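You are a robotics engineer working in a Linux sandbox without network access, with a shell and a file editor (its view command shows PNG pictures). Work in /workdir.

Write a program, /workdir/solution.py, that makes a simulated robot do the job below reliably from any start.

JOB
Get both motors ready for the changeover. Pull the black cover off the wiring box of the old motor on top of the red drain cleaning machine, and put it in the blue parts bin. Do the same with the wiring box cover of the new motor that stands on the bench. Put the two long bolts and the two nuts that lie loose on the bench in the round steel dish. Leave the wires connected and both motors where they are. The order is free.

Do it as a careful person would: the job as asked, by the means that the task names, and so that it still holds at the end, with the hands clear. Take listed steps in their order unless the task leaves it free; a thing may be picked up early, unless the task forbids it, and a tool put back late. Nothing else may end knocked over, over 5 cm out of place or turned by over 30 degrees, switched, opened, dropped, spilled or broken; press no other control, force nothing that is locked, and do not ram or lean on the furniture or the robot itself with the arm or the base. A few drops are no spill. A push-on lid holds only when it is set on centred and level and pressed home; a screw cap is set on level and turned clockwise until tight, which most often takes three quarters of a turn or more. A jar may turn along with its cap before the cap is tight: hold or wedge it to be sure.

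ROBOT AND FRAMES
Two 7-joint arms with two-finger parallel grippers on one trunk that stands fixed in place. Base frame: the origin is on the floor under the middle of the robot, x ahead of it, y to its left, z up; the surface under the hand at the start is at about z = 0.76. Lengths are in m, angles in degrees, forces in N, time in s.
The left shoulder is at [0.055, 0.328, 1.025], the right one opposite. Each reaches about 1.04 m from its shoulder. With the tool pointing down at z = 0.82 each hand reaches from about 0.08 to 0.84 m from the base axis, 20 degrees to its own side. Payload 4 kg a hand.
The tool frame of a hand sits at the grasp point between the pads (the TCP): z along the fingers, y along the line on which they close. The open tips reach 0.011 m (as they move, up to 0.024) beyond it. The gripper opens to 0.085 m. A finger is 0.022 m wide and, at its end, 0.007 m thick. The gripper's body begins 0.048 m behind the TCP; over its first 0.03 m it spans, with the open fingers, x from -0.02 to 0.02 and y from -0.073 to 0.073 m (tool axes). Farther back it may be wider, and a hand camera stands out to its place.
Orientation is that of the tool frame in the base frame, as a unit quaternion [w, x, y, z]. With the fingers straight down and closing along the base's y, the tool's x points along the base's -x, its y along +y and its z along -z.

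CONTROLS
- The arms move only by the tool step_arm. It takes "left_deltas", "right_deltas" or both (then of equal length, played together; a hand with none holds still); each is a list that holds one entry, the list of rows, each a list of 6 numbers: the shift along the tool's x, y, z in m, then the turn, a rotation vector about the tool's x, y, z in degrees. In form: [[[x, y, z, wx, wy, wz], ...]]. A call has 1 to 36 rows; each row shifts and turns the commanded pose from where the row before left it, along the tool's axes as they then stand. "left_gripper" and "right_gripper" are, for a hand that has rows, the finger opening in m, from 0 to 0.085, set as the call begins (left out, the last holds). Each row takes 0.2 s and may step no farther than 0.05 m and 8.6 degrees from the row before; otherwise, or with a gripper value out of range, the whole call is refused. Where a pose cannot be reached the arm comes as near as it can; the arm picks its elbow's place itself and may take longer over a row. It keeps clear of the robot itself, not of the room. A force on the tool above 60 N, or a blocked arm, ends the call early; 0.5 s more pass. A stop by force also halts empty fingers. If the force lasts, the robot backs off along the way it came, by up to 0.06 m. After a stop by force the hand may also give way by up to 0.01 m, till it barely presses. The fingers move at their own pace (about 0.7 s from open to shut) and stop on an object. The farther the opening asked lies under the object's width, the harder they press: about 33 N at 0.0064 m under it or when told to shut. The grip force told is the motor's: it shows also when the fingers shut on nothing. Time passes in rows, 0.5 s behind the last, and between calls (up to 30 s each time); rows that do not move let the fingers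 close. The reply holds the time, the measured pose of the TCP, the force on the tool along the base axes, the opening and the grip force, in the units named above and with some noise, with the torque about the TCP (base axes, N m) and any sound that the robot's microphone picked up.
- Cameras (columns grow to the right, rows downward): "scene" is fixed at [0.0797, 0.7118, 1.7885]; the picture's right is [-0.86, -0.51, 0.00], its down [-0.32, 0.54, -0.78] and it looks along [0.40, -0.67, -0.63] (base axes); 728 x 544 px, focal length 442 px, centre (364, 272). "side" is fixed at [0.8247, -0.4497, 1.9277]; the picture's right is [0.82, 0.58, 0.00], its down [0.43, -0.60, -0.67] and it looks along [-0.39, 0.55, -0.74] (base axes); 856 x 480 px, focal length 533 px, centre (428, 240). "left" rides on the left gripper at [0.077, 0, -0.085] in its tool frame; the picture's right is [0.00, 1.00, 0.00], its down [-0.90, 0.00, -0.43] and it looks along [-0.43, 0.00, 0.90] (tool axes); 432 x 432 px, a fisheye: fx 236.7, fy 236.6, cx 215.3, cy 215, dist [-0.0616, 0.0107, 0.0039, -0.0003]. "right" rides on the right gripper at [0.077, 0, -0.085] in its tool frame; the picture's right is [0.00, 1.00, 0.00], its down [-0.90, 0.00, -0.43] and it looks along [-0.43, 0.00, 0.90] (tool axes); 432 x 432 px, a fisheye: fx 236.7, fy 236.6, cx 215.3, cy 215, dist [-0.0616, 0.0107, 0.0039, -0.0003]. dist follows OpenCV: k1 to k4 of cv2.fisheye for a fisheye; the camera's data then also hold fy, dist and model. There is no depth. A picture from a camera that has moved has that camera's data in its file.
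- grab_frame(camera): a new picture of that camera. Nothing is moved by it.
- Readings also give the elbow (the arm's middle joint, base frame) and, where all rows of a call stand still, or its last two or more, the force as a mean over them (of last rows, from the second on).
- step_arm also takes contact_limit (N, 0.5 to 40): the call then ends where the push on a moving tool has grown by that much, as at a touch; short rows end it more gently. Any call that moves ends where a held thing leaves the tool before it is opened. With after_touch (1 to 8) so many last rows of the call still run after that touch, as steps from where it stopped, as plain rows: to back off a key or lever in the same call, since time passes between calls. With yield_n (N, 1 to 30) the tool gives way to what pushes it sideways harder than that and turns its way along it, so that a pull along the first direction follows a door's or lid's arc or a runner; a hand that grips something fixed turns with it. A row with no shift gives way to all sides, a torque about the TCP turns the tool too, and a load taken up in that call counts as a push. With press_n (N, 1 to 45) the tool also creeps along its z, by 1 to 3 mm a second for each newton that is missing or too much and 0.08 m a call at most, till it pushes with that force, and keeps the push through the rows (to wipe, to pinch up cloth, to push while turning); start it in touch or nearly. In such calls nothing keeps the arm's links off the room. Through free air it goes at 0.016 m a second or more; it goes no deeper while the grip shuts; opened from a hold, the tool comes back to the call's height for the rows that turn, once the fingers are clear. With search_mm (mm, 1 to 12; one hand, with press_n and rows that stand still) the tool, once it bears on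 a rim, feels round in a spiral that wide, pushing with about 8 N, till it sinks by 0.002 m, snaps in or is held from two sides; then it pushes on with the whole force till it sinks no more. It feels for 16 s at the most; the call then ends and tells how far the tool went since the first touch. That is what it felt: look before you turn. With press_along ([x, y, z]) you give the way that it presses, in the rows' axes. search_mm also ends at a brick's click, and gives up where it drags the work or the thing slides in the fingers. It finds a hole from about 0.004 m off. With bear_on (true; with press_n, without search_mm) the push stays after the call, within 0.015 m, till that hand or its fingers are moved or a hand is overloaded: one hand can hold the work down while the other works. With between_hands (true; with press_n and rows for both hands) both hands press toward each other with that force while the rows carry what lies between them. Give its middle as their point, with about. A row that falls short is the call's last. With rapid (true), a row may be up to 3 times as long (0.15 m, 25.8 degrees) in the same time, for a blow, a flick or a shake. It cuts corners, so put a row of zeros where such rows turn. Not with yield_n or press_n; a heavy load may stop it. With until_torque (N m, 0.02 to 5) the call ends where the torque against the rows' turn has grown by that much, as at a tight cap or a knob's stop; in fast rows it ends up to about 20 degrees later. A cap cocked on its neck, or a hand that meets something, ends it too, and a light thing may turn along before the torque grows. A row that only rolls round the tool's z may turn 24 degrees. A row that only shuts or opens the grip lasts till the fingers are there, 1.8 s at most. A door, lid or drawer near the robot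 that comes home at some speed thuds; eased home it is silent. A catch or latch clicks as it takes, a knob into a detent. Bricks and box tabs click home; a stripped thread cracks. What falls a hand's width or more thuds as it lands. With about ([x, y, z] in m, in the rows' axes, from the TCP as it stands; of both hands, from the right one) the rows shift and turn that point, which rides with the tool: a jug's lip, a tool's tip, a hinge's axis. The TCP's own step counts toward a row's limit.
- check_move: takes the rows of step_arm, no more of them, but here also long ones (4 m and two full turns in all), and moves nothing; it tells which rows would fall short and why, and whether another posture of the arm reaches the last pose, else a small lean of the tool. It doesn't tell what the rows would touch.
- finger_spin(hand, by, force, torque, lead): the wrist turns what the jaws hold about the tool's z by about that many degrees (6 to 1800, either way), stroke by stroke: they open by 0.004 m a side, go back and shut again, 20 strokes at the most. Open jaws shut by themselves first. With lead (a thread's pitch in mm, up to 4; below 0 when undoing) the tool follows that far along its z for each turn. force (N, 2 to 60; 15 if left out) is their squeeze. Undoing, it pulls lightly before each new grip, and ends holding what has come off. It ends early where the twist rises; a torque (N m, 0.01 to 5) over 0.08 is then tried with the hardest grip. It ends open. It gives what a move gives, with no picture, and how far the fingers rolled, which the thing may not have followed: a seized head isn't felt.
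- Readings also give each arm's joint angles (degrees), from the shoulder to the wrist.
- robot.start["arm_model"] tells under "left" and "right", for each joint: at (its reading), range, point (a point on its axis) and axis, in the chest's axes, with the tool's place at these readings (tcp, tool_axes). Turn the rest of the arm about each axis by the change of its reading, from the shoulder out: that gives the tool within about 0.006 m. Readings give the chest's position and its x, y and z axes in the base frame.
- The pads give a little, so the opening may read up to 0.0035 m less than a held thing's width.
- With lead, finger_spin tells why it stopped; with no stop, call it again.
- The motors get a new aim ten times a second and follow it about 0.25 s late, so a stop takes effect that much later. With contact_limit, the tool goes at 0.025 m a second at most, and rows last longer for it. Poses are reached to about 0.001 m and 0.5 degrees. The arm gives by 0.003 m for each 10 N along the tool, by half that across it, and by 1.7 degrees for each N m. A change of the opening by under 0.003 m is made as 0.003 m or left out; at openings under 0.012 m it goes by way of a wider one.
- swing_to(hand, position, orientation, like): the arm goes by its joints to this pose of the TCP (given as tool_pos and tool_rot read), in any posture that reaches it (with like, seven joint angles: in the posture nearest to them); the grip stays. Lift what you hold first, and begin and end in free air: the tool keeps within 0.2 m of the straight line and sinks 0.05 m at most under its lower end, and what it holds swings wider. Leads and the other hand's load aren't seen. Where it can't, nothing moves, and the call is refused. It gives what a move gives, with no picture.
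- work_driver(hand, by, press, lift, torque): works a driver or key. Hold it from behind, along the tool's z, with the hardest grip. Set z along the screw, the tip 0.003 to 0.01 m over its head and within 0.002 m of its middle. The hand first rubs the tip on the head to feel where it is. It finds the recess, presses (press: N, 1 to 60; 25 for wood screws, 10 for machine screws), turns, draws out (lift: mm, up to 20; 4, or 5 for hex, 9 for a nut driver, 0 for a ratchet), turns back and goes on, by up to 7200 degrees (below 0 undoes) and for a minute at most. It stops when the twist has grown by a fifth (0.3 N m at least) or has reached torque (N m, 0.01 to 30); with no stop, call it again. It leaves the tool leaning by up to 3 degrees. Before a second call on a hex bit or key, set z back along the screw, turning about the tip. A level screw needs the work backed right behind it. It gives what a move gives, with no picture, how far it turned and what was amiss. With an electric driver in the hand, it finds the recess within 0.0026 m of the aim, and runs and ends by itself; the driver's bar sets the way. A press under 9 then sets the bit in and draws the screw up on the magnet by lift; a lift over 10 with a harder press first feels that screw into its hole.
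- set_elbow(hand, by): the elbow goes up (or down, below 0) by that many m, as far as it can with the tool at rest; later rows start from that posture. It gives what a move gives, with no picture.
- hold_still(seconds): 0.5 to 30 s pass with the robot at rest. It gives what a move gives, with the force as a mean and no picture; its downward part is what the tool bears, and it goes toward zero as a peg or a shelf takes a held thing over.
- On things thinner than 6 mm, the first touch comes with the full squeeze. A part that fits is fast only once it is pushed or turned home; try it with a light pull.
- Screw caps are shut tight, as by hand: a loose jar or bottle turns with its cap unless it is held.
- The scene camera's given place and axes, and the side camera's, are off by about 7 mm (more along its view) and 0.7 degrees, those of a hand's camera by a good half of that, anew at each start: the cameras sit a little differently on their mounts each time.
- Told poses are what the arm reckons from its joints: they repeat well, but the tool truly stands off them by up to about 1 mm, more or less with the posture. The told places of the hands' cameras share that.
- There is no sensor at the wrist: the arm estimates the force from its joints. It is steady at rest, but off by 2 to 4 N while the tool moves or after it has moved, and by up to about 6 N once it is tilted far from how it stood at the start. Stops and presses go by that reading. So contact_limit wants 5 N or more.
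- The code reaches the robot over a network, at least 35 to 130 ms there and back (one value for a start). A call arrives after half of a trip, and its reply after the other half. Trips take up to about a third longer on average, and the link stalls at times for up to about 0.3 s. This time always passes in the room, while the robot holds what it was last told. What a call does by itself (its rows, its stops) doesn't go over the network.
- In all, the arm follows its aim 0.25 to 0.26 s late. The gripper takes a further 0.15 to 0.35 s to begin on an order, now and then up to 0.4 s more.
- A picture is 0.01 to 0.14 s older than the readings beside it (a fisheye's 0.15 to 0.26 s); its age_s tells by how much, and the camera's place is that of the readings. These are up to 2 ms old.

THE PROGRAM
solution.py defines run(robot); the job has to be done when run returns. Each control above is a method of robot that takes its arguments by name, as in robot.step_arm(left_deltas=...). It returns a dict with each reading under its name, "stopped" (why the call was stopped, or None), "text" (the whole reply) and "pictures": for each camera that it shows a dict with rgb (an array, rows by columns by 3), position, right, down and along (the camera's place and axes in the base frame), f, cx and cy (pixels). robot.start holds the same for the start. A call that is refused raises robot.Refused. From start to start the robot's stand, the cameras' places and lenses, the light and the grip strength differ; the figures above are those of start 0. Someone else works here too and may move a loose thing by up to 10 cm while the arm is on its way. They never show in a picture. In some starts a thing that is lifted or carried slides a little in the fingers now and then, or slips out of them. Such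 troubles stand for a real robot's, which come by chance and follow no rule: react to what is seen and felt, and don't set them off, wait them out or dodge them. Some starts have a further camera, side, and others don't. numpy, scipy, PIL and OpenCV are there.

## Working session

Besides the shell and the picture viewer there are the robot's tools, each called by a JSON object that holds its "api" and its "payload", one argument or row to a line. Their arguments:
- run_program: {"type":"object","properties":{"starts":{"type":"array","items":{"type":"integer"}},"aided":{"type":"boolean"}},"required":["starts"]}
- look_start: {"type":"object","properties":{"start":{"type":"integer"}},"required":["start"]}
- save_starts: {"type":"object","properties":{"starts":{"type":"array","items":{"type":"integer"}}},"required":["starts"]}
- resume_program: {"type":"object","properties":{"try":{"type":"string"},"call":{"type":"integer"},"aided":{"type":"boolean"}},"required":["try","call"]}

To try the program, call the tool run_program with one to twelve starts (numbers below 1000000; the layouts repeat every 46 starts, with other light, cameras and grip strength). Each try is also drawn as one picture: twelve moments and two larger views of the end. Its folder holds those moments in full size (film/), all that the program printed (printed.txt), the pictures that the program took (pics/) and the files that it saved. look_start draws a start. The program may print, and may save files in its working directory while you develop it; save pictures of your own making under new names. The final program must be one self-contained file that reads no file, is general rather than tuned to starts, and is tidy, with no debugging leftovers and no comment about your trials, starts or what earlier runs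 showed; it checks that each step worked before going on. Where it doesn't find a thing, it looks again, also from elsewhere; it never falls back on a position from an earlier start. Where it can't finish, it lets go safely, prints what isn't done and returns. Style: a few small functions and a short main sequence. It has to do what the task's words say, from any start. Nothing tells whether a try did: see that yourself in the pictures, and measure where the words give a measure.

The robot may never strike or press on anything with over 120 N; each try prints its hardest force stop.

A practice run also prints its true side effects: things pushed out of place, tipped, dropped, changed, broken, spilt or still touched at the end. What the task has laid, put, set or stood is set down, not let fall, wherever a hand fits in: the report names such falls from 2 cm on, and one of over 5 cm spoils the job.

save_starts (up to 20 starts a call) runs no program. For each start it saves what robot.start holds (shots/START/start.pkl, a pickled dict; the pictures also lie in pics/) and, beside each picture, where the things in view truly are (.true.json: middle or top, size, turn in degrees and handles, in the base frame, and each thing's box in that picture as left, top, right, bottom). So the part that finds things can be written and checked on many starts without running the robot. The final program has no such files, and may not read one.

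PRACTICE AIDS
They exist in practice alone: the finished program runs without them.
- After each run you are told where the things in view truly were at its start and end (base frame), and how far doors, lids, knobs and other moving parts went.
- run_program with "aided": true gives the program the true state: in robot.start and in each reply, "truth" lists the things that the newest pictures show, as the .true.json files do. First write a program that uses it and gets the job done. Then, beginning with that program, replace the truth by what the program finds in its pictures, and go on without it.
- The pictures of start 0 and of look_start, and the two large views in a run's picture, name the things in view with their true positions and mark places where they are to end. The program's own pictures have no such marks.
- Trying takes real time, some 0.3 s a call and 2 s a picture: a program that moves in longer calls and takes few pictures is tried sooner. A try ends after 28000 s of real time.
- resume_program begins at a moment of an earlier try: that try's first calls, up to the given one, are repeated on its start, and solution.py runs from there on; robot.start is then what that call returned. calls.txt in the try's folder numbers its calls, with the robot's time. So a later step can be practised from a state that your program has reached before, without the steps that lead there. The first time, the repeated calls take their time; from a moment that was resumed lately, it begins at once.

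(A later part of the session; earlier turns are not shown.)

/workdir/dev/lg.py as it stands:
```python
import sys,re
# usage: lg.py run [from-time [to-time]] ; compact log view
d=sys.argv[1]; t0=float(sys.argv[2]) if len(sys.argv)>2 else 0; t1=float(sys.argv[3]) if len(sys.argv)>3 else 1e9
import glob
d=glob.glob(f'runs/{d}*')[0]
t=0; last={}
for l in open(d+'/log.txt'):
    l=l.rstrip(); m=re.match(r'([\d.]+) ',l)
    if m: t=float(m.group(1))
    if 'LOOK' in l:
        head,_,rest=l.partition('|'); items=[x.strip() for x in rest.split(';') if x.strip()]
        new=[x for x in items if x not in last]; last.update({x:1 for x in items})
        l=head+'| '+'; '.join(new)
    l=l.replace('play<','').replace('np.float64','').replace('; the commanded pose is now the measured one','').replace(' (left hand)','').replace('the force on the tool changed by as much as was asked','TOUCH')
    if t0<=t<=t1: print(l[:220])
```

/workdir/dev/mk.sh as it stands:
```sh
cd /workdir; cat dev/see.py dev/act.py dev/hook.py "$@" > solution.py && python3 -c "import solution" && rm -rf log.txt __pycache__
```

{"api": "run_program", "payload": {
  "starts": [15,19,22,23],
  "aided": true
}}

```text
start 15: the program ran to its end; ended at 187 s after 100 calls; force stops 0; side effects: spare cover on the floor; picture: runs/020_start15/film.png
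truly, at the start (base frame, m): bolt bin top [0.37, 0.2, 0.764], turned -90.0 degrees; bolt middle [0.33, 0.02, 0.769], turned -90.0 degrees; steel parts dish middle [0.34, -0.12, 0.777], turned -90.0 degrees; bolt middle [0.41, 0.03, 0.769], turned -90.0 degrees; nut middle [0.48, -0.01, 0.764], turned -90.0 degrees; nut middle [0.47, -0.1, 0.764], turned -90.0 degrees; new motor direction switch middle [0.354, -0.32, 0.909], turned to -0.0 degrees (shut -24.0, open 24.0); new motor reset button middle [0.416, -0.236, 0.885], slid to -0.0 (shut 0.0, open 0.003); new motor box cover middle [0.318, -0.325, 0.862], turned -90.0 degrees; new motor middle [0.412, -0.329, 0.838], turned -90.0 degrees; new motor pulley middle [0.43, -0.459, 0.835], turned to 0.0 degrees (shut 0.0, open 360.0); bolt bin middle [0.37, 0.2, 0.822], turned -90.0 degrees; machine cord middle [0.617, -0.299, 0.846]; old motor hose barb middle [0.7, 0.161, 1.211], turned to -0.0 degrees (shut 0.0, open 3.0); old motor box cover middle [0.686, 0.107, 1.261], turned -96.0 degrees; front motor bolt middle [0.723, 0.102, 1.157], turned -96.0 degrees
truly, at the end (base frame, m): bolt bin top [0.37, 0.2, 0.764], turned -90.0 degrees; bolt middle [0.33, 0.02, 0.769], turned -90.0 degrees; steel parts dish middle [0.34, -0.12, 0.777], turned -90.0 degrees; bolt middle [0.41, 0.03, 0.769], turned -90.0 degrees; nut middle [0.48, -0.01, 0.764], turned -90.0 degrees; nut middle [0.47, -0.1, 0.764], turned -90.0 degrees; bolt bin middle [0.37, 0.2, 0.822], turned -90.0 degrees; front motor bolt middle [0.723, 0.102, 1.157], turned -96.0 degrees; old motor hose barb middle [0.7, 0.161, 1.211], turned to 0.0 degrees (shut 0.0, open 3.0); new motor direction switch middle [0.354, -0.32, 0.909], turned to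 0.0 degrees (shut -24.0, open 24.0); black wire middle [0.692, 0.092, 1.246]; new motor pulley middle [0.43, -0.459, 0.835], turned to 0.0 degrees (shut 0.0, open 360.0); old motor box cover middle [0.558, -0.095, 0.768], turned 112.0 degrees; new motor reset button middle [0.416, -0.236, 0.885], slid to -0.0 (shut 0.0, open 0.003); new motor blue wire middle [0.329, -0.348, 0.828]; nut driver middle [0.3, -0.61, 0.775], turned -90.0 degrees
truly, parts that move: new motor direction switch turns from -24 (shut) to 24 (open) degrees: -0 at the start, -0 to -0 on the way, 0 at the end; new motor reset button slides from 0 (shut) to 3 (open) mm: -0 at the start, -0 to -0 on the way, -0 at the end; new motor pulley turns from 0 (shut) to 360 (open) degrees: 0 at the start, 0 to 0 on the way, 0 at the end; old motor hose barb turns from 0 (shut) to 3 (open) degrees: -0 at the start, -0 to -0 on the way, 0 at the end; old motor direction switch turns from -24 (shut) to 24 (open) degrees: 0 at the start, 0 to 0 on the way, 0 at the end; old motor reset button slides from 0 (shut) to 3 (open) mm: -0 at the start, -0 to -0 on the way, -0 at the end; pliers handle turns from 0 (shut) to 28 (open) degrees: 0 at the start, 0 to 0 on the way, 0 at the end; folding handle turns from 0 (shut) to 180 (open) degrees: -0 at the start, -0 to -0 on the way, -0 at the end
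DROP old 0.03 [0.66 0.15 1.28] []
old: the hand cannot get there
old: the hand cannot get there
old: the hand cannot get there
  LOST 2
DROP new 0.17 [ 0.29 -0.34  0.91] []
new: the hand cannot get there
new: the hand cannot get there
new: the hand cannot get there
  LOST 2

start 19: the program ran to its end; ended at 302 s after 187 calls; force stops 0; side effects: spare cover on the floor; picture: runs/020_start19/film.png
truly, at the start (base frame, m): bolt bin top [0.42, 0.25, 0.764], turned -90.0 degrees; bolt middle [0.38, 0.07, 0.769], turned -90.0 degrees; steel parts dish middle [0.39, -0.07, 0.777], turned -90.0 degrees; bolt middle [0.46, 0.08, 0.769], turned -90.0 degrees; nut middle [0.53, 0.04, 0.764], turned -90.0 degrees; nut middle [0.52, -0.05, 0.764], turned -90.0 degrees; new motor direction switch middle [0.404, -0.27, 0.909], turned to -0.0 degrees (shut -24.0, open 24.0); new motor box cover middle [0.368, -0.275, 0.862], turned -90.0 degrees; new motor reset button middle [0.466, -0.186, 0.885], slid to -0.0 (shut 0.0, open 0.003); new motor middle [0.462, -0.279, 0.838], turned -90.0 degrees; new motor pulley middle [0.48, -0.409, 0.835], turned to 0.0 degrees (shut 0.0, open 360.0); bolt bin middle [0.42, 0.25, 0.822], turned -90.0 degrees; machine cord middle [0.667, -0.249, 0.846]; old motor box cover middle [0.736, 0.157, 1.261], turned -96.0 degrees; nut driver middle [0.35, -0.56, 0.775], turned -90.0 degrees; front motor bolt middle [0.773, 0.152, 1.157], turned -96.0 degrees
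truly, at the end (base frame, m): bolt bin top [0.42, 0.25, 0.764], turned -90.0 degrees; bolt middle [0.38, 0.07, 0.769], turned -90.0 degrees; steel parts dish middle [0.396, -0.072, 0.777], turned -88.0 degrees; bolt middle [0.46, 0.08, 0.769], turned -90.0 degrees; nut middle [0.53, 0.04, 0.764], turned -90.0 degrees; nut middle [0.52, -0.05, 0.764], turned -90.0 degrees; bolt bin middle [0.42, 0.25, 0.822], turned -90.0 degrees; new motor direction switch middle [0.404, -0.27, 0.909], turned to -0.0 degrees (shut -24.0, open 24.0); new motor pulley middle [0.48, -0.409, 0.835], turned to 0.0 degrees (shut 0.0, open 360.0); nut driver middle [0.35, -0.56, 0.775], turned -90.0 degrees; new motor blue wire middle [0.379, -0.298, 0.828]; air hose end middle [0.63, 0.461, 0.765], turned 103.0 degrees; new motor middle [0.462, -0.279, 0.838], turned -90.0 degrees
truly, parts that move: new motor direction switch turns from -24 (shut) to 24 (open) degrees: -0 at the start, -0 to -0 on the way, -0 at the end; new motor reset button slides from 0 (shut) to 3 (open) mm: -0 at the start, -0 to -0 on the way, -0 at the end; new motor pulley turns from 0 (shut) to 360 (open) degrees: 0 at the start, 0 to 0 on the way, 0 at the end; old motor direction switch turns from -24 (shut) to 24 (open) degrees: 0 at the start, 0 to 0 on the way, 0 at the end; motor plate turns from 0 (shut) to 0 (open) degrees: -0 at the start, -0 to -0 on the way, -0 at the end; guard clip bar turns from 0 (shut) to 0 (open) degrees: -0 at the start, -0 to -0 on the way, -0 at the end; old motor reset button slides from 0 (shut) to 3 (open) mm: -0 at the start, -0 to -0 on the way, -0 at the end; folding handle turns from 0 (shut) to 180 (open) degrees: -0 at the start, -0 to -0 on the way, -0 at the end
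DROP old 0.48 [0.63 0.19 1.29] []
old: no cover is to be seen
old: no cover is to be seen
old: no cover is to be seen
  LOST 2
DROP new 0.63 [ 0.36 -0.12  1.  ] []
new: no cover is to be seen
new: no cover is to be seen
new: no cover is to be seen
  LOST 2

start 22: the program ran to its end; ended at 313 s after 188 calls; force stops 0; side effects: motor cover on the floor; spare cover on the floor; picture: runs/020_start22/film.png
truly, at the start (base frame, m): bolt bin top [0.47, 0.25, 0.764], turned -90.0 degrees; bolt middle [0.43, 0.07, 0.769], turned -90.0 degrees; steel parts dish middle [0.44, -0.07, 0.777], turned -90.0 degrees; bolt middle [0.51, 0.08, 0.769], turned -90.0 degrees; nut middle [0.58, 0.04, 0.764], turned -90.0 degrees; nut middle [0.57, -0.05, 0.764], turned -90.0 degrees; new motor direction switch middle [0.454, -0.27, 0.909], turned to -0.0 degrees (shut -24.0, open 24.0); new motor box cover middle [0.418, -0.275, 0.862], turned -90.0 degrees; new motor reset button middle [0.516, -0.186, 0.885], slid to -0.0 (shut 0.0, open 0.003); new motor middle [0.512, -0.279, 0.838], turned -90.0 degrees; new motor pulley middle [0.53, -0.409, 0.835], turned to 0.0 degrees (shut 0.0, open 360.0); bolt bin middle [0.47, 0.25, 0.822], turned -90.0 degrees; nut driver middle [0.4, -0.56, 0.775], turned -90.0 degrees
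truly, at the end (base frame, m): bolt bin top [0.47, 0.25, 0.764], turned -90.0 degrees; new motor cover clip middle [0.414, -0.275, 0.827], turned to -0.0 degrees (shut 0.0, open 0.0); bolt middle [0.43, 0.07, 0.769], turned -90.0 degrees; steel parts dish middle [0.44, -0.07, 0.777], turned -91.0 degrees; bolt middle [0.51, 0.08, 0.769], turned -90.0 degrees; nut middle [0.58, 0.04, 0.764], turned -90.0 degrees; nut middle [0.57, -0.05, 0.764], turned -90.0 degrees; bolt bin middle [0.47, 0.25, 0.822], turned -90.0 degrees; new motor cord locknut middle [0.442, -0.328, 0.859], turned to -0.0 degrees (shut 0.0, open 3.0); nut driver middle [0.4, -0.56, 0.775], turned -90.0 degrees; new motor pulley middle [0.53, -0.409, 0.835], turned to -0.0 degrees (shut 0.0, open 360.0); new motor blue wire middle [0.429, -0.298, 0.828]; new motor blue wire terminal middle [0.418, -0.254, 0.829], turned 0.0 degrees
truly, parts that move: new motor direction switch turns from -24 (shut) to 24 (open) degrees: -0 at the start, -0 to -0 on the way, 0 at the end; new motor reset button slides from 0 (shut) to 3 (open) mm: -0 at the start, -0 to -0 on the way, -0 at the end; new motor pulley turns from 0 (shut) to 360 (open) degrees: 0 at the start, 0 to 0 on the way, -0 at the end; old motor hose barb turns from 0 (shut) to 3 (open) degrees: -0 at the start, -0 to -0 on the way, 0 at the end; old motor direction switch turns from -24 (shut) to 24 (open) degrees: 0 at the start, 0 to 0 on the way, 0 at the end; old motor reset button slides from 0 (shut) to 3 (open) mm: -0 at the start, -0 to -0 on the way, -0 at the end; motor plate turns from 0 (shut) to 0 (open) degrees: -0 at the start, -0 to -0 on the way, -0 at the end; guard clip bar turns from 0 (shut) to 0 (open) degrees: -0 at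 the start, -0 to -0 on the way, -0 at the end
DROP old 0.34 [0.71 0.19 1.29] []
old: no cover is to be seen
old: no cover is to be seen
old: no cover is to be seen
  LOST 2
DROP new 0.25 [ 0.39 -0.29  0.93] []
new: no cover is to be seen
new: no cover is to be seen
new: no cover is to be seen
  LOST 2

start 23: the program ran to its end; ended at 178 s after 97 calls; force stops 0; side effects: none; picture: runs/020_start23/film.png
truly, at the start (base frame, m): bolt bin top [0.42, 0.2, 0.764], turned -90.0 degrees; bolt middle [0.38, 0.02, 0.769], turned -90.0 degrees; steel parts dish middle [0.39, -0.12, 0.777], turned -90.0 degrees; bolt middle [0.46, 0.03, 0.769], turned -90.0 degrees; nut middle [0.53, -0.01, 0.764], turned -90.0 degrees; nut middle [0.52, -0.1, 0.764], turned -90.0 degrees; new motor direction switch middle [0.404, -0.32, 0.909], turned to -0.0 degrees (shut -24.0, open 24.0); new motor box cover middle [0.368, -0.325, 0.862], turned -90.0 degrees; new motor reset button middle [0.466, -0.236, 0.885], slid to -0.0 (shut 0.0, open 0.003); new motor middle [0.462, -0.329, 0.838], turned -90.0 degrees; new motor pulley middle [0.48, -0.459, 0.835], turned to 0.0 degrees (shut 0.0, open 360.0); bolt bin middle [0.42, 0.2, 0.822], turned -90.0 degrees; machine cord middle [0.667, -0.299, 0.846]; old motor hose barb middle [0.75, 0.161, 1.211], turned to -0.0 degrees (shut 0.0, open 3.0); old motor box cover middle [0.736, 0.107, 1.261], turned -96.0 degrees
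truly, at the end (base frame, m): bolt bin top [0.42, 0.2, 0.764], turned -90.0 degrees; bolt middle [0.38, 0.02, 0.769], turned -90.0 degrees; steel parts dish middle [0.399, -0.136, 0.777], turned -100.0 degrees; bolt middle [0.46, 0.03, 0.769], turned -90.0 degrees; nut middle [0.53, -0.01, 0.764], turned -90.0 degrees; nut middle [0.52, -0.1, 0.764], turned -90.0 degrees; bolt bin middle [0.42, 0.2, 0.822], turned -90.0 degrees; new motor direction switch middle [0.404, -0.32, 0.909], turned to -0.0 degrees (shut -24.0, open 24.0); old motor box cover middle [0.63, 0.08, 0.763], turned 90.0 degrees; new motor pulley middle [0.48, -0.459, 0.835], turned to 0.0 degrees (shut 0.0, open 360.0); old motor hose barb middle [0.75, 0.161, 1.211], turned to 0.0 degrees (shut 0.0, open 3.0); black wire middle [0.742, 0.092, 1.246]; new motor reset button middle [0.466, -0.236, 0.885], slid to -0.0 (shut 0.0, open 0.003); white wire middle [0.751, 0.092, 1.236]; green wire middle [0.746, 0.114, 1.245]; nut driver middle [0.35, -0.61, 0.775], turned -90.0 degrees
truly, parts that move: new motor direction switch turns from -24 (shut) to 24 (open) degrees: -0 at the start, -0 to -0 on the way, -0 at the end; new motor reset button slides from 0 (shut) to 3 (open) mm: -0 at the start, -0 to -0 on the way, -0 at the end; new motor pulley turns from 0 (shut) to 360 (open) degrees: 0 at the start, 0 to 0 on the way, 0 at the end; old motor hose barb turns from 0 (shut) to 3 (open) degrees: -0 at the start, -0 to -0 on the way, 0 at the end; old motor direction switch turns from -24 (shut) to 24 (open) degrees: 0 at the start, 0 to 0 on the way, 0 at the end; motor plate turns from 0 (shut) to 0 (open) degrees: -0 at the start, -0 to -0 on the way, -0 at the end; pliers handle turns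 from 0 (shut) to 28 (open) degrees: 0 at the start, 0 to 0 on the way, 0 at the end; folding handle turns from 0 (shut) to 180 (open) degrees: -0 at the start, -0 to -0 on the way, -0 at the end
DROP old 0.43 [0.64 0.14 1.29] []
old: the hand cannot get there
old: the hand cannot get there
old: the hand cannot get there
  LOST 2
DROP new 0.55 [ 0.35 -0.25  1.  ] [([0.324, -0.22, 0.763], 144.0, 180)]
new: the hand cannot get there
new: the hand cannot get there
new: the hand cannot get there
  LOST 2
```

```bash
cd /workdir; for s in 15 19 22 23; do echo == $s; python3 dev/lg.py 020_start$s | grep -E "PRINT D|^    cover \[.*\] [0-9.]+ [0-9.]+ [0-9.]+|pick_cover.*cover \[" | sed 's/search<pick_cover<tried//' | awk '!(/^    cover/ && c++>3) {print} /DROP/{c=0}' | cut -c1-170; done; python3 - <<'E'
import cv2,glob
import numpy as np
ims=[cv2.imread(sorted(glob.glob(f'/workdir/runs/020_start{s}/film/*.png'))[11])[:,50:590] for s in (15,19,22,23)]
cv2.imwrite('/workdir/v/a.png',np.vstack([np.hstack(ims[:2]),np.hstack(ims[2:])]))
E
```

```text
== 15
PRINT DROP old 0.03 [0.66 0.15 1.28] []
    LOOK p008  | old cover [0.558, -0.095, 0.768] 112.0/174
    cover [  0.5551  -0.0854 -68.185    0.0211  11.994    0.0345] 0.9773789761972819 1.0 0.9744428700095533
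    cover [  0.5592  -0.0935 -68.3629   0.008    5.4643  -4.857 ] 0.9822510632741313 1.0 0.9587893255356762
    cover [  0.5591  -0.0927 -68.3139   0.0053   2.0665   3.693 ] 0.9899130050865089 1.0 0.9362372643684728
PRINT DROP new 0.17 [ 0.29 -0.34  0.91] []
    cover [  0.5599  -0.0944 111.4992   0.0059   3.5053  -6.139 ] 0.9797644174135547 1.0 0.9477039697842466
    cover [  0.5533  -0.0833 -68.1444   0.0278  11.4357   2.4302] 0.9800058257718415 1.0 0.9642158890944555
    cover [  0.5565  -0.0872 -68.8287   0.02    10.8474  -6.0564] 0.9802427411873912 1.0 0.9706456753719673
== 19
PRINT DROP old 0.48 [0.63 0.19 1.29] []
    LOOK p016  | old cover [0.746, 0.245, 0.78] 86.0/25
PRINT DROP new 0.63 [ 0.36 -0.12  1.  ] []
== 22
PRINT DROP old 0.34 [0.71 0.19 1.29] []
PRINT DROP new 0.25 [ 0.39 -0.29  0.93] []
== 23
PRINT DROP old 0.43 [0.64 0.14 1.29] []
    LOOK p008  | old cover [0.63, 0.08, 0.763] 90.0/0
    cover [ 0.6246  0.0776 90.1228  0.0084 -0.4113 11.4796] 0.9793729909771413 0.75 0.9229741005462537
    cover [ 0.619   0.0714 91.1755  0.02    2.9752 14.901 ] 0.9745243635413168 0.75 0.9028143507384254
    cover [ 0.62    0.077  95.0201  0.0173  6.6703 13.5932] 0.9638761711177335 0.75 0.8944853821682867
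PRINT DROP new 0.55 [ 0.35 -0.25  1.  ] [([0.324, -0.22, 0.763], 144.0, 180)]
    cover [  0.3236  -0.2109 -37.9083   0.0104   7.1122   5.0603] 0.977152090785998 1.0 0.7832401437595502
    cover [  0.6189   0.0738 -83.5745   0.0203   7.5462  16.1251] 0.9759418499345107 0.96875 0.9087265511624312
    cover [  0.3212  -0.2108 -33.3512   0.0076   4.8781  -6.036 ] 0.9772198090892964 1.0 0.8052842350451686
    cover [  0.6234   0.0728 -87.4039   0.0111   2.3742  11.7595] 0.9843213352761189 1.0 0.9193335519199031
```

View /workdir/v/a.png

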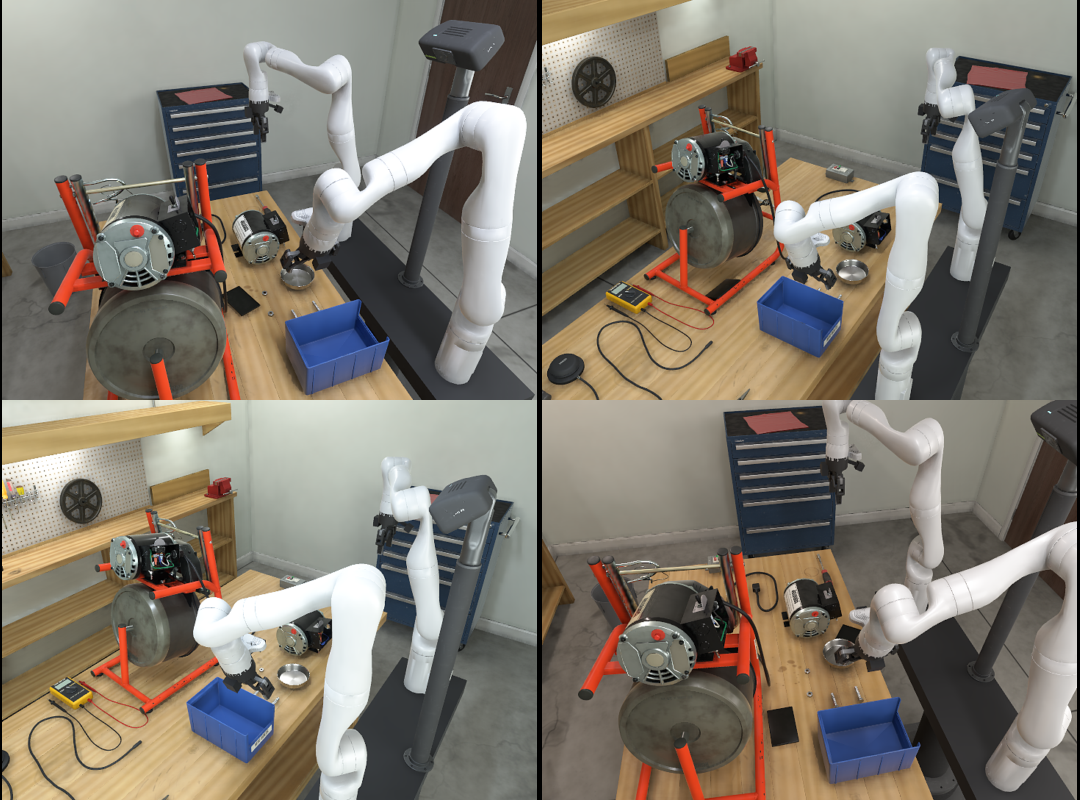

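```bash
cd /workdir; grep -E " (5[2-9])\.[0-9] s" runs/010_start0/calls.txt; printf '\ndef run(robot):\n    robot.hold_still(seconds=2)\n' > dev/x5.py; sh dev/mk.sh dev/x5.py
```

```text
37 52.3 s step_arm
38 54.1 s step_arm
39 56.2 s step_arm
40 58.4 s step_arm
41 59.4 s hold_still
42 59.4 s grab_frame
```

```bash
cd /workdir; ls; ls dev; wc -l dev/see.py dev/act.py; cat dev/mk.sh dev/final.sh
```

```text
dev
pics
runs
shots
solution.py
start0
summ.py
v
a1.py
a10.py
a2.py
a3.py
a4.py
a5.py
a6.py
a7.py
a8.py
a9.py
act.py
act_old.py
act_v2.py
b1.py
b2.py
b3.py
b4.py
b5.py
b6.py
b7.py
b8.py
b9.py
c1.py
c2.py
c3.py
c4.py
c5.py
c6.py
c7.py
c8.py
core.py
d1.py
d2.py
d3.py
fallback1.py
final.sh
hook.py
hook_truth.py
lg.py
lib.py
mk.sh
see.py
see_v2.py
show.py
t1.py
t2.py
t3.py
t4.py
t5.py
ut.py
x1.py
x2.py
x3.py
x4.py
x5.py
  453 dev/see.py
  514 dev/act.py
  967 total
cd /workdir; cat dev/see.py dev/act.py dev/hook.py "$@" > solution.py && python3 -c "import solution" && rm -rf log.txt __pycache__
cd /workdir; cat dev/see.py dev/act.py | grep -v '^ *note(' | grep -v '# DEV$' > solution.py && python3 -c "import solution" && rm -rf __pycache__; grep -n "note" solution.py; wc solution.py
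```

```bash
cd /workdir; cat dev/see.py
```

```text
"""Takes both wiring box covers to the parts bin, and the loose bolts and nuts to the dish."""
import itertools
from collections import namedtuple

import cv2
import numpy as np
from scipy import ndimage
from scipy.spatial.transform import Rotation

BENCH = 0.76
X, Y, Z = np.eye(3)
OPEN = 0.085
SHOULDER, REACH = np.array([0.055, 0.328, 1.025]), 0.85  # of the left arm, with its fingers down

Pose = namedtuple("Pose", "pos rot")
Thing = namedtuple("Thing", "kind x y yaw lift roll pitch", defaults=(0, 0, 0))


# ---------------------------------------------------------------- geometry

def unit(v):
    v = np.asarray(v, float)
    return v / (np.linalg.norm(v, axis=-1, keepdims=True) + 1e-12)


def turn(axis, degrees):
    return Rotation.from_rotvec(np.multiply.outer(np.radians(degrees), axis)).as_matrix()


def angle_between(a, b):
    return np.degrees(Rotation.from_matrix(a.T @ b).magnitude())


def carried(pose, points):
    """Points given in the pose's own frame, in the base frame."""
    return pose.pos + np.asarray(points) @ pose.rot.T


def compose(outer, inner):
    return Pose(carried(outer, inner.pos), outer.rot @ inner.rot)


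def inverse(pose):
    return Pose(-pose.pos @ pose.rot, pose.rot.T)


def shifted(pose, by):
    return Pose(pose.pos + by, pose.rot)


def on_bench(places):
    return np.c_[places[:, :2], np.full(len(places), BENCH)]


def placed(thing):
    """The pose of a thing, or the poses of many."""
    tilt = Rotation.from_rotvec(np.multiply.outer(thing.roll, X) + np.multiply.outer(thing.pitch, Y), degrees=True)
    return Pose(np.array([thing.x, thing.y, BENCH + thing.lift]).T, tilt.as_matrix() @ turn(Z, thing.yaw))


def block(low, high, count=2):
    """A grid of points that fills a box."""
    return np.array(list(itertools.product(*np.linspace(low, high, count).T)))


def outline(*corners, count=8):
    """Points along a polyline, each with the line's direction there."""
    corners = np.array(corners, float)
    share = (np.arange(count)[:, None] + 0.5) / count
    return np.concatenate([np.stack([a + share * (b - a), np.tile(unit(b - a), (count, 1))], 1)
                           for a, b in zip(corners, corners[1:])])


def arc(centre, u, v, degrees):
    return outline(*(centre + np.outer(np.cos(np.radians(degrees)), u) + np.outer(np.sin(np.radians(degrees)), v)),
                   count=1)


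def moved(edges, pos, rot):
    """An outline at one pose or at each of many."""
    out = (edges.reshape(-1, 3) @ np.swapaxes(rot, -1, -2)).reshape(rot.shape[:-2] + edges.shape)
    out[..., 0, :] += pos[..., None, :]
    return out


def meets(eye, lines, boxes):
    """Which sight lines meet any of the boxes; x, y and z run along the first of three axes."""
    eye, per_metre, met = np.float32(eye), np.ascontiguousarray(1 / (lines + 1e-9), np.float32), False
    for low, high in np.float32(boxes)[..., None, None]:
        a, b = (low - eye) * per_metre, (high - eye) * per_metre
        met = met | (np.minimum(a, b).max(0, initial=0) < np.maximum(a, b).min(0))
    return met


def best_fit(score, guess, spread, tries=1200, rounds=9):
    """Coarse-to-fine random search; score(candidates, scale) gets a scale that falls from 1."""
    rng = np.random.default_rng(0)
    best = np.atleast_2d(np.array(guess, float))
    for scale in 0.55 ** np.arange(rounds):
        seeds = best[rng.integers(len(best), size=tries)]
        batch = np.vstack([best, seeds + rng.uniform(-1, 1, seeds.shape) * spread * scale])
        marks = score(batch, scale)
        best = batch[np.argsort(-marks)[:max(6, int(40 * scale))]]
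    return best[0], marks.max()


# ---------------------------------------------------------------- shapes, each in its own frame

# A cover's x runs along its length, its y across it and its z out of its face, where its origin is.
COVER_HALF = np.array([0.0595, 0.04, 0.0])
COVER_DEPTH = 0.007
CORNERS = np.array([[1, 1, 0], [1, -1, 0], [-1, -1, 0], [-1, 1, 0], [1, 1, 0]])
COVER_EDGES = outline(*(COVER_HALF - [0.001, 0.0015, 0]) * CORNERS, count=24)
COVER_FACE = np.concatenate([outline(*(COVER_HALF - inset) * CORNERS) for inset in (0.005, 0.008, 0.011, 0.015)])
COVER_LEAN = turn(Y, 12) @ np.column_stack([Y, -Z, -X])
COVER_ON_MOTOR = Pose(np.array([0.0, 0.0, 0.103]), COVER_LEAN)
COVER_ON_MACHINE = Pose(np.array([0.0, 0.0, 0.501]), turn(X, 13) @ COVER_LEAN)
TUBE_RADIUS = 0.014
MACHINE_TUBES = np.concatenate([
    outline([-0.038, 0.2, 0.018], [-0.038, -0.18, 0.018], count=24),
    outline([-0.038, -0.2, 0.06], [-0.038, -0.148, 0.555], count=24),
    outline([-0.038, -0.1, 0.37], [-0.038, 0.09, 0.414], count=24),
    outline([-0.02, 0.168, 0.018], [0.112, 0.168, 0.018], [0.114, 0.132, 0.24], count=12)])

BIN_FLOOR = 0.004
DISH_RADIUS, DISH_RIM, DISH_FLOOR = 0.059, 0.034, 0.011
DISH_EDGES = arc([0, 0, DISH_RIM], DISH_RADIUS * X, DISH_RADIUS * Y, np.arange(0, 361, 6))

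# Each thing as boxes, given by their lowest and highest corner.
BOXES = {"bin": [([-0.118, 0.068, 0], [0.117, 0.076, 0.125]), ([-0.118, -0.076, 0], [0.117, -0.068, 0.125]),
                 ([0.107, -0.075, 0], [0.117, 0.075, 0.125]), ([-0.114, -0.075, 0], [-0.108, 0.075, 0.066]),
                 ([-0.113, -0.072, 0], [0.113, 0.072, BIN_FLOOR])],
         "motor": [([0.003, -0.057, 0.1], [0.06, 0.057, 0.137]), ([-0.005, -0.057, 0.064], [0.05, 0.057, 0.1]),
                   ([0.097, -0.14, 0.06], [0.127, -0.085, 0.09])]
         + [([0.112 - x, -0.084, 0.075 - z], [0.112 + x, 0.086, 0.075 + z])
            for x, z in ((0.07, 0.022), (0.052, 0.052), (0.022, 0.07))],
         "machine": [([-0.055, -0.22, 0], [0.3, 0.21, 0.58]), ([-0.09, -0.32, 0], [0, -0.1, 0.4])],
         "dish": [([-x, -y, 0], [x, y, DISH_RIM]) for x, y in ((0.06, 0.022), (0.022, 0.06), (0.046, 0.046))],
         "cover": [(-COVER_HALF, COVER_HALF + COVER_DEPTH * Z)],
         "bolt": [([-0.029, -0.01, 0], [0.029, 0.01, 0.017])],
         "nut": [([-0.009, -0.009, 0], [0.009, 0.009, 0.008])]}


def flank(inside, outside, along):
    """Three points on a part's edge and three on the bench beside them."""
    return [[np.add(point, share * np.array(along)) for share in (-1, 0, 1)] for point in (inside, outside)]


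PART_SHAPES = {
    "bolt": np.array([flank([x, s * 0.0015, 0.009], [x, s * 0.011, 0.009], 0.005 * X)
                      for x in (-0.02, -0.007, 0.007, 0.02) for s in (-1, 1)]
                     + [flank([s * 0.025, 0, 0.009], [s * 0.037, 0, 0.009], 0.0015 * Y) for s in (-1, 1)]),
    "nut": np.array([flank([0.006, 0, 0.006], [0.014, 0, 0.004], 0.002 * Y) @ turn(Z, a) for a in range(0, 360, 45)])}


def room(points, things):
    """The least room between any of the points and any of the things, taken as solid down to the bench."""
    gaps = [1.0]
    for thing in things:
        local = carried(inverse(placed(thing)), points)
        gaps += [np.maximum([*low[:2], -1] - local, local - high).max(1).min()
                 for low, high in BOXES[thing.kind] if high[2] > BIN_FLOOR]
    return min(gaps)


def tip_reach(width):
    """How far the finger tips stand beyond the TCP at an opening."""
    return np.sqrt(0.057 ** 2 - (width / 2 - 0.005) ** 2) - 0.033


def hand_blocks(width):
    """The gripper, wrist and camera as boxes in the tool frame."""
    half, tip = width / 2, tip_reach(width)
    return [([-0.011, half, tip - 0.038], [0.011, half + 0.011, tip]),
            ([-0.011, -half - 0.011, tip - 0.038], [0.011, -half, tip]),
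            ([-0.02, half - 0.004, tip - 0.06], [0.02, half + 0.033, tip - 0.036]),
            ([-0.02, -half - 0.033, tip - 0.06], [0.02, -half + 0.004, tip - 0.036]),
            ([-0.02, -0.074, -0.09], [0.02, 0.074, -0.044]),
            ([-0.038, -0.038, -0.3], [0.038, 0.038, -0.095]),
            ([-0.052, -0.018, -0.115], [-0.03, 0.018, -0.08]),
            ([0.035, -0.008, -0.12], [0.068, 0.008, -0.1]),
            ([0.066, -0.016, -0.108], [0.092, 0.016, -0.081]),
            ([0.035, -0.046, -0.168], [0.072, 0.046, -0.138])]


# ---------------------------------------------------------------- seeing

def sample(image, at):
    flat = at.reshape(-1, at.shape[-2], 2).astype(np.float32)
    return cv2.remap(image, flat, None, cv2.INTER_LINEAR).reshape(at.shape[:-1] + image.shape[2:])


def seen_mean(values, seen):
    """The mean of what can be seen, marked down where that is little."""
    return (values * seen).sum(-1) / (0.85 * seen.sum(-1) + 0.15 * seen.shape[-1])


def ramp(value, low, high):
    return np.clip((value - low) / (high - low), 0, 1).astype(np.float32)


class View:
    """A hand camera's picture, with what each pixel is like and where it looks."""

    def __init__(self, picture, tool, width, mount, held=None):
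        self.cam, self.tool = picture, tool
        self.axes = np.array([picture["right"], picture["down"], picture["along"]], float)
        self.eye = picture["position"] + tool.rot @ mount
        log = np.log(cv2.GaussianBlur(picture["rgb"].astype(np.float32), (0, 0), 0.6) + 10)
        self.light, self.warm = log.mean(2), log[..., 0] - log[..., 2]
        rows, cols = np.indices(self.light.shape)
        u, v = (cols - picture["cx"]) / picture["f"], (rows - picture["cy"]) / picture["fy"]
        off_axis = np.interp(np.hypot(u, v), self.bent(np.linspace(0, 1.5, 100)), np.linspace(0, 1.5, 100))
        self.sight = unit(np.dstack([u, v, np.hypot(u, v) / np.tan(off_axis + 1e-9) + 1e-9])) @ self.axes
        self.free = self.free_of_hand = np.float32(np.hypot(u, v) < 1) * ~self.shows(tool, hand_blocks(width)[:5], 0.002)
        if held is not None:
            self.free = self.free * ~self.shows(compose(tool, held), BOXES["cover"], 0.008)
        self.red = ramp(log[..., 0] - log[..., 1], 0.45, 0.7) * self.free
        self.blue = ramp(-self.warm, 0.1, 0.5) * ramp(log[..., 2] - log[..., 1], 0.1, 0.3) * self.free
        plain = (self.free > 0) & (self.red == 0)
        self.wood_warm = np.percentile(self.warm[plain], 80)
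        wood_light = np.median(self.light[plain & (self.warm > 0.8 * self.wood_warm)])
        self.wood = ramp(self.warm / self.wood_warm, 0.4, 0.75) * (1 - self.red) * self.free
        self.dark = ramp(wood_light - self.light, 0.55, 0.95) * (1 - self.blue) * (1 - self.red) * self.free
        self.metal = (1 - self.wood) * (1 - self.blue) * (1 - self.red) * (1 - self.dark) * self.free

    def shows(self, pose, boxes, margin):
        """The mask of the pixels that look at boxes given in a pose's frame."""
        eye = carried(inverse(pose), self.eye)[:, None, None]
        return meets(eye, np.moveaxis(self.sight @ pose.rot, 2, 0), np.add(boxes, [[-margin], [margin]]))

    def without(self, things):
        """The mask of the pixels that show neither the hand nor any of the things."""
        free = self.free
        for thing in things:
            free = free * ~self.shows(placed(thing), BOXES[thing.kind], 0.013 if thing.kind == "motor" else 0.004)
        return free

    def bent(self, angle):
        return angle * np.polyval([*self.cam["dist"][::-1], 1], angle ** 2)

    def pixels(self, points):
        x, y, z = np.moveaxis((points - self.eye) @ self.axes.T, -1, 0)
        r = np.hypot(x, y) + 1e-9
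        k = self.bent(np.minimum(np.arctan2(r, z), 1.5)) / r
        return np.stack([self.cam["cx"] + self.cam["f"] * k * x, self.cam["cy"] + self.cam["fy"] * k * y], -1)

    def sides(self, edges, gap):
        """The pixels to the left and to the right of each edge point."""
        at = self.pixels(edges[..., 0, :])
        across = gap * unit(self.pixels(edges[..., 0, :] + 1e-3 * edges[..., 1, :]) - at)[..., ::-1] * [-1, 1]
        return at - across, at + across

    def steps(self, image, edges, gap, free=None):
        """The image's step across each edge point, from its left to its right, and whether that can be seen."""
        left, right = self.sides(edges, gap)
        free = self.free if free is None else free
        return sample(image, right) - sample(image, left), sample(free, left) * sample(free, right)

    def plan(self, height, cell):
        """A grid of level points below the camera, and where each is in the picture."""
        span = 1.5 * (self.eye[2] - BENCH - height)
        xs, ys = (np.arange(c - span, c + span, cell) for c in self.eye[:2])
        points = np.stack(np.broadcast_arrays(xs[:, None], ys, BENCH + height), -1)
        return points, self.pixels(points)


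def camera_offset(view):
    """How far the camera truly sits from its told place, judged by the open finger pads."""
    edges, signs = [], []
    for s in (-1, 1):
        strip = [[0.0097, s * y, z] for y, z in ((0.0505, -0.003), (0.0505, -0.0253), (0.045, -0.0253), (0.045, 0.0097))]
        rim = [[0.0097, s * 0.0505, 0.0097], [0.0097, s * 0.0425, 0.0097], [-0.0097, s * 0.0425, 0.0097],
               [-0.0097, s * 0.0425, -0.008]]
        edges += [outline(*strip), outline(*rim)]
        signs += [s] * 48
    edges = np.concatenate(edges)

    def score(offsets, scale):
        at = moved(edges, view.tool.pos - offsets @ view.tool.rot.T, np.tile(view.tool.rot, (len(offsets), 1, 1)))
        return np.tanh(view.steps(view.light, at, max(1, 4 * scale))[0] * signs / 0.7).mean(1)

    return best_fit(score, np.zeros(3), 0.01)[0]


def disc(radius):
    rows, cols = np.indices((2 * radius + 1,) * 2) - radius
    return np.uint8(np.hypot(rows, cols) <= radius)


def fit_boxes(view, kind, inside, outside):
    """Fits a thing so that the sight lines through one mask meet its boxes and those through the other pass by."""
    rng, picked = np.random.default_rng(0), []
    for own, other in ((inside, outside), (outside, inside)):
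        weight = (own / (5 + ndimage.distance_transform_edt(~other)) ** 2).ravel() + 1e-12
        picked.append(rng.choice(own.size, 200, p=weight / weight.sum()))
    lines = view.sight.reshape(-1, 3)[np.concatenate(picked)]

    def score(places, scale):
        pos, rot = placed(Thing(kind, *places.T))
        met = meets(((view.eye - pos)[:, None] @ rot).T, (lines @ rot).T, BOXES[kind])
        lowest = pos[:, 2] + (block(*BOXES[kind][-1]) @ rot[:, 2].T).min(0) - BENCH if kind == "cover" else 0
        return (met.T == (np.arange(400) < 200)).mean(1) - np.maximum(0.3 * lowest, -5 * lowest) - 0.03 * (1 - rot[:, 2, 2])

    middle, line = np.mean(BOXES[kind], (0, 1)), view.sight[inside].mean(0)
    guess = view.eye + line * (BENCH + middle[2] - view.eye[2]) / line[2] - middle
    spread = [0.06, 0.06, 90, *np.multiply([0.06, 50, 50], kind == "cover")]
    place, mark = best_fit(score, [*guess[:2], 0, 0, 0, 0], spread, tries=1200, rounds=10)
    return Thing(kind, *place), mark


def find_silhouette(view, things, kind, core, body, least, least_seen=0.7):
    """The best fit of a thing to the wide patches of its main colour on the bench that no other thing accounts for."""
    wood, steep = (view.wood > 0.6) & (view.dark < 0.3), view.sight[..., 2] < -0.5
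    ahead = view.eye[0] + (BENCH - view.eye[2]) * view.sight[..., 0] / np.minimum(view.sight[..., 2], -0.5)
    front = np.percentile(ahead[ndimage.binary_opening(wood, disc(3)) & steep], 0.5)
    free = view.without(thing for thing in things if thing.kind != kind)
    core, body = (cv2.morphologyEx(np.uint8((colour * free > 0.5) & steep & (ahead > front)), cv2.MORPH_OPEN, disc(4))
                  for colour in (core, body))
    labels, count = ndimage.label(core)
    fits = []
    for patch in (labels == i + 1 for i in range(count) if (labels == i + 1).sum() > 1000):
        near = ndimage.distance_transform_edt(~patch) < 0.4 * np.sqrt(patch.sum())
        thing, mark = fit_boxes(view, kind, (body > 0) & near, wood)
        tops = np.concatenate([block([*low[:2], high[2]], high) for low, high in BOXES[kind]])
        seen = sample(view.free, view.pixels(carried(placed(thing), tops))).mean()
        fill = np.average(body, weights=free * view.shows(placed(thing), BOXES[kind], 0) + 1e-9)
        note(kind, np.array(thing[1:]), mark, seen, fill)
        if mark > least and seen > least_seen and fill > 0.55:
            fits.append((mark * patch.sum(), thing))
    return max(fits)[1] if fits else None


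def find_bin(view, things):
    return find_silhouette(view, things, "bin", view.blue, view.blue, 0.9, 0.55)


def find_motor(view, things):
    return find_silhouette(view, things, "motor", view.dark, view.dark + view.metal, 0.72)


def find_cover(view, things):
    return find_silhouette(view, [thing for thing in things if thing.kind != "dish"], "cover", view.dark, view.dark, 0.85)


def find_machine(view, things):
    soft = {}

    def score(poses, scale):
        red = soft.setdefault(scale, cv2.GaussianBlur(view.red, (0, 0), max(1.5, 14 * scale)))
        tubes = moved(MACHINE_TUBES, on_bench(poses), turn(Z, poses[:, 2]))
        middle = tubes[..., 0, :]
        aside = (1.5 + 4 * scale) * TUBE_RADIUS * unit(np.cross(middle - view.eye, tubes[..., 1, :]))
        on, left, right = (sample(red, view.pixels(middle + s * aside)) for s in (0, -1, 1))
        return (on - (left ** 2 + right ** 2) / 2).mean(1)

    pose, mark = best_fit(score, [0.75, 0.1, 0], [0.25, 0.4, 30], tries=2000, rounds=11)
    note("machine", pose, mark)
    return Thing("machine", *pose) if mark > 0.4 else None


def fit_cover(view, guess, spread):
    """Fits a crisp outline round a plain face; spread is in the cover's frame, three shifts and three turns."""
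    layers = {}
    for blur in (1, 2, 3):
        soft = cv2.GaussianBlur(np.float32(view.cam["rgb"]), (0, 0), blur)
        slope = np.sqrt(np.sum(np.square(np.gradient(soft, axis=(0, 1))), (0, 3)))
        steepest = cv2.dilate(slope, disc(int(1.5 * blur + 1))) + 3 / blur
        layers[blur] = soft, steepest, slope / steepest

    def poses(changes):
        turns = Rotation.from_rotvec(changes[..., 3:], degrees=True).as_matrix()
        return Pose(carried(guess, changes[..., :3]), guess.rot @ turns)

    def score(changes, scale):
        soft, steepest, crisp = layers[max(1, round(3 * scale ** 0.7))]
        left, right = view.sides(moved(COVER_EDGES, *poses(changes)), 0.5)
        step = np.linalg.norm(sample(soft, right) - sample(soft, left), axis=-1) / (sample(steepest, left) + 1e-6)
        face = view.pixels(moved(COVER_FACE, *poses(changes))[..., 0, :])
        return (seen_mean(np.minimum(step, 1) ** 2, sample(view.free_of_hand, left))
                - seen_mean(sample(crisp, face) ** 2, sample(view.free_of_hand, face)))

    change, mark = best_fit(score, np.zeros(6), np.array(spread), tries=1500, rounds=10)
    note("cover", change, mark)
    return poses(change), mark


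def is_plain(view, cover):
    """Whether a plain face is to be seen at a cover's pose, and not the wires behind it."""
    detail = np.abs(cv2.GaussianBlur(view.light, (0, 0), 2) - cv2.GaussianBlur(view.light, (0, 0), 6))
    note("plain", sample(detail, view.pixels(carried(cover, block(-0.8 * COVER_HALF, 0.8 * COVER_HALF, 12)))).mean())
    return sample(detail, view.pixels(carried(cover, block(-0.8 * COVER_HALF, 0.8 * COVER_HALF, 12)))).mean() < 0.11


def find_dish(view, things):
    points, at = view.plan(DISH_RIM, 0.004)
    free = sample(view.free, at)

    def share(image, kernel):
        total, seen = (cv2.filter2D(values, -1, kernel / kernel.sum()) for values in (sample(image, at), free))
        return total / (0.85 * seen + 0.15)

    match = share(view.metal + 0.5 * view.dark, disc(13)) * share(view.wood, disc(20) - np.pad(disc(16), 4))

    def score(places, scale):
        edges = moved(DISH_EDGES, on_bench(places), np.tile(np.eye(3), (len(places), 1, 1)))
        step, seen = view.steps(view.warm, edges, max(1.2, 5 * scale))
        return seen_mean(np.tanh(2 * step / view.wood_warm), seen)

    place, mark = best_fit(score, points.reshape(-1, 3)[match.argmax(), :2], 0.015, tries=300)
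    note("dish", place, (round(float(mark), 2), round(float(match.max()), 2)))
    return Thing("dish", *place, 0.0) if mark > 0.42 and match.max() > 0.5 else None


def find_parts(view, things):
    """The bolts and nuts that lie on the bench."""
    free = view.without(things)
    points, at = view.plan(0.007, 0.002)
    warm = sample(view.warm, at)
    ground = cv2.medianBlur(np.uint8(np.clip(warm, 0, 1.2) * 200), 25) / np.float32(200)
    pale = cv2.GaussianBlur((ground - warm) * sample(free * (1 - view.dark - view.blue), at), (0, 0), 2)
    peaks = (pale == cv2.dilate(pale, disc(5))) & (pale > 0.2 * ground) & (ground > 0.3 * view.wood_warm)
    peaks &= np.linalg.norm(points - SHOULDER, axis=2) < REACH
    found = []
    for place in points[peaks][np.argsort(-pale[peaks])[:24], :2]:
        if room(on_bench(place[None]), found) > 0.004:
            found += fit_part(view, free, "bolt", place) or fit_part(view, free, "nut", place)
    return found


def fit_part(view, free, kind, place):
    """Fits a part near a place, by how much less warm it is than the wood on each of its open sides."""
    shape = PART_SHAPES[kind]
    layers = np.dstack([view.warm, 1 - view.dark - view.blue, free, view.free - free])

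    def contrasts(poses):
        points = shape.reshape(-1, 3) @ turn(Z, poses[:, 2]).transpose(0, 2, 1)
        values = sample(layers, view.pixels(points + on_bench(poses)[:, None]))
        (warm, ground), (steel, lit), (seen, bare), (_, hidden) = \
            values.reshape(-1, *shape.shape[:3], 4).mean(3).transpose(3, 2, 0, 1)
        contrast = np.minimum((ground * np.minimum(1, 2 * lit) - warm) / np.maximum(ground, 0.4 * view.wood_warm), 1)
        return np.where(hidden > 0.3, 0.45, contrast * bare) * seen * np.minimum(1, 1.5 * steel.mean(1, keepdims=True))

    def score(poses, scale):
        contrast = contrasts(poses)
        return contrast.mean(1) + 0.5 * contrast.min(1)

    reach = shape[:, 0, :, 0].max()
    pose, _ = best_fit(score, [*place, 0], [reach, reach, 180], tries=int(5e4 * reach), rounds=8)
    contrast = contrasts(pose[None])[0]
    note(kind, pose, contrast.round(2))
    there = room(on_bench(place[None]), [Thing(kind, *pose)]) < 0.004
    return [Thing(kind, *pose)] if there and contrast.mean() > 0.55 and contrast.min() > 0.4 else []
```

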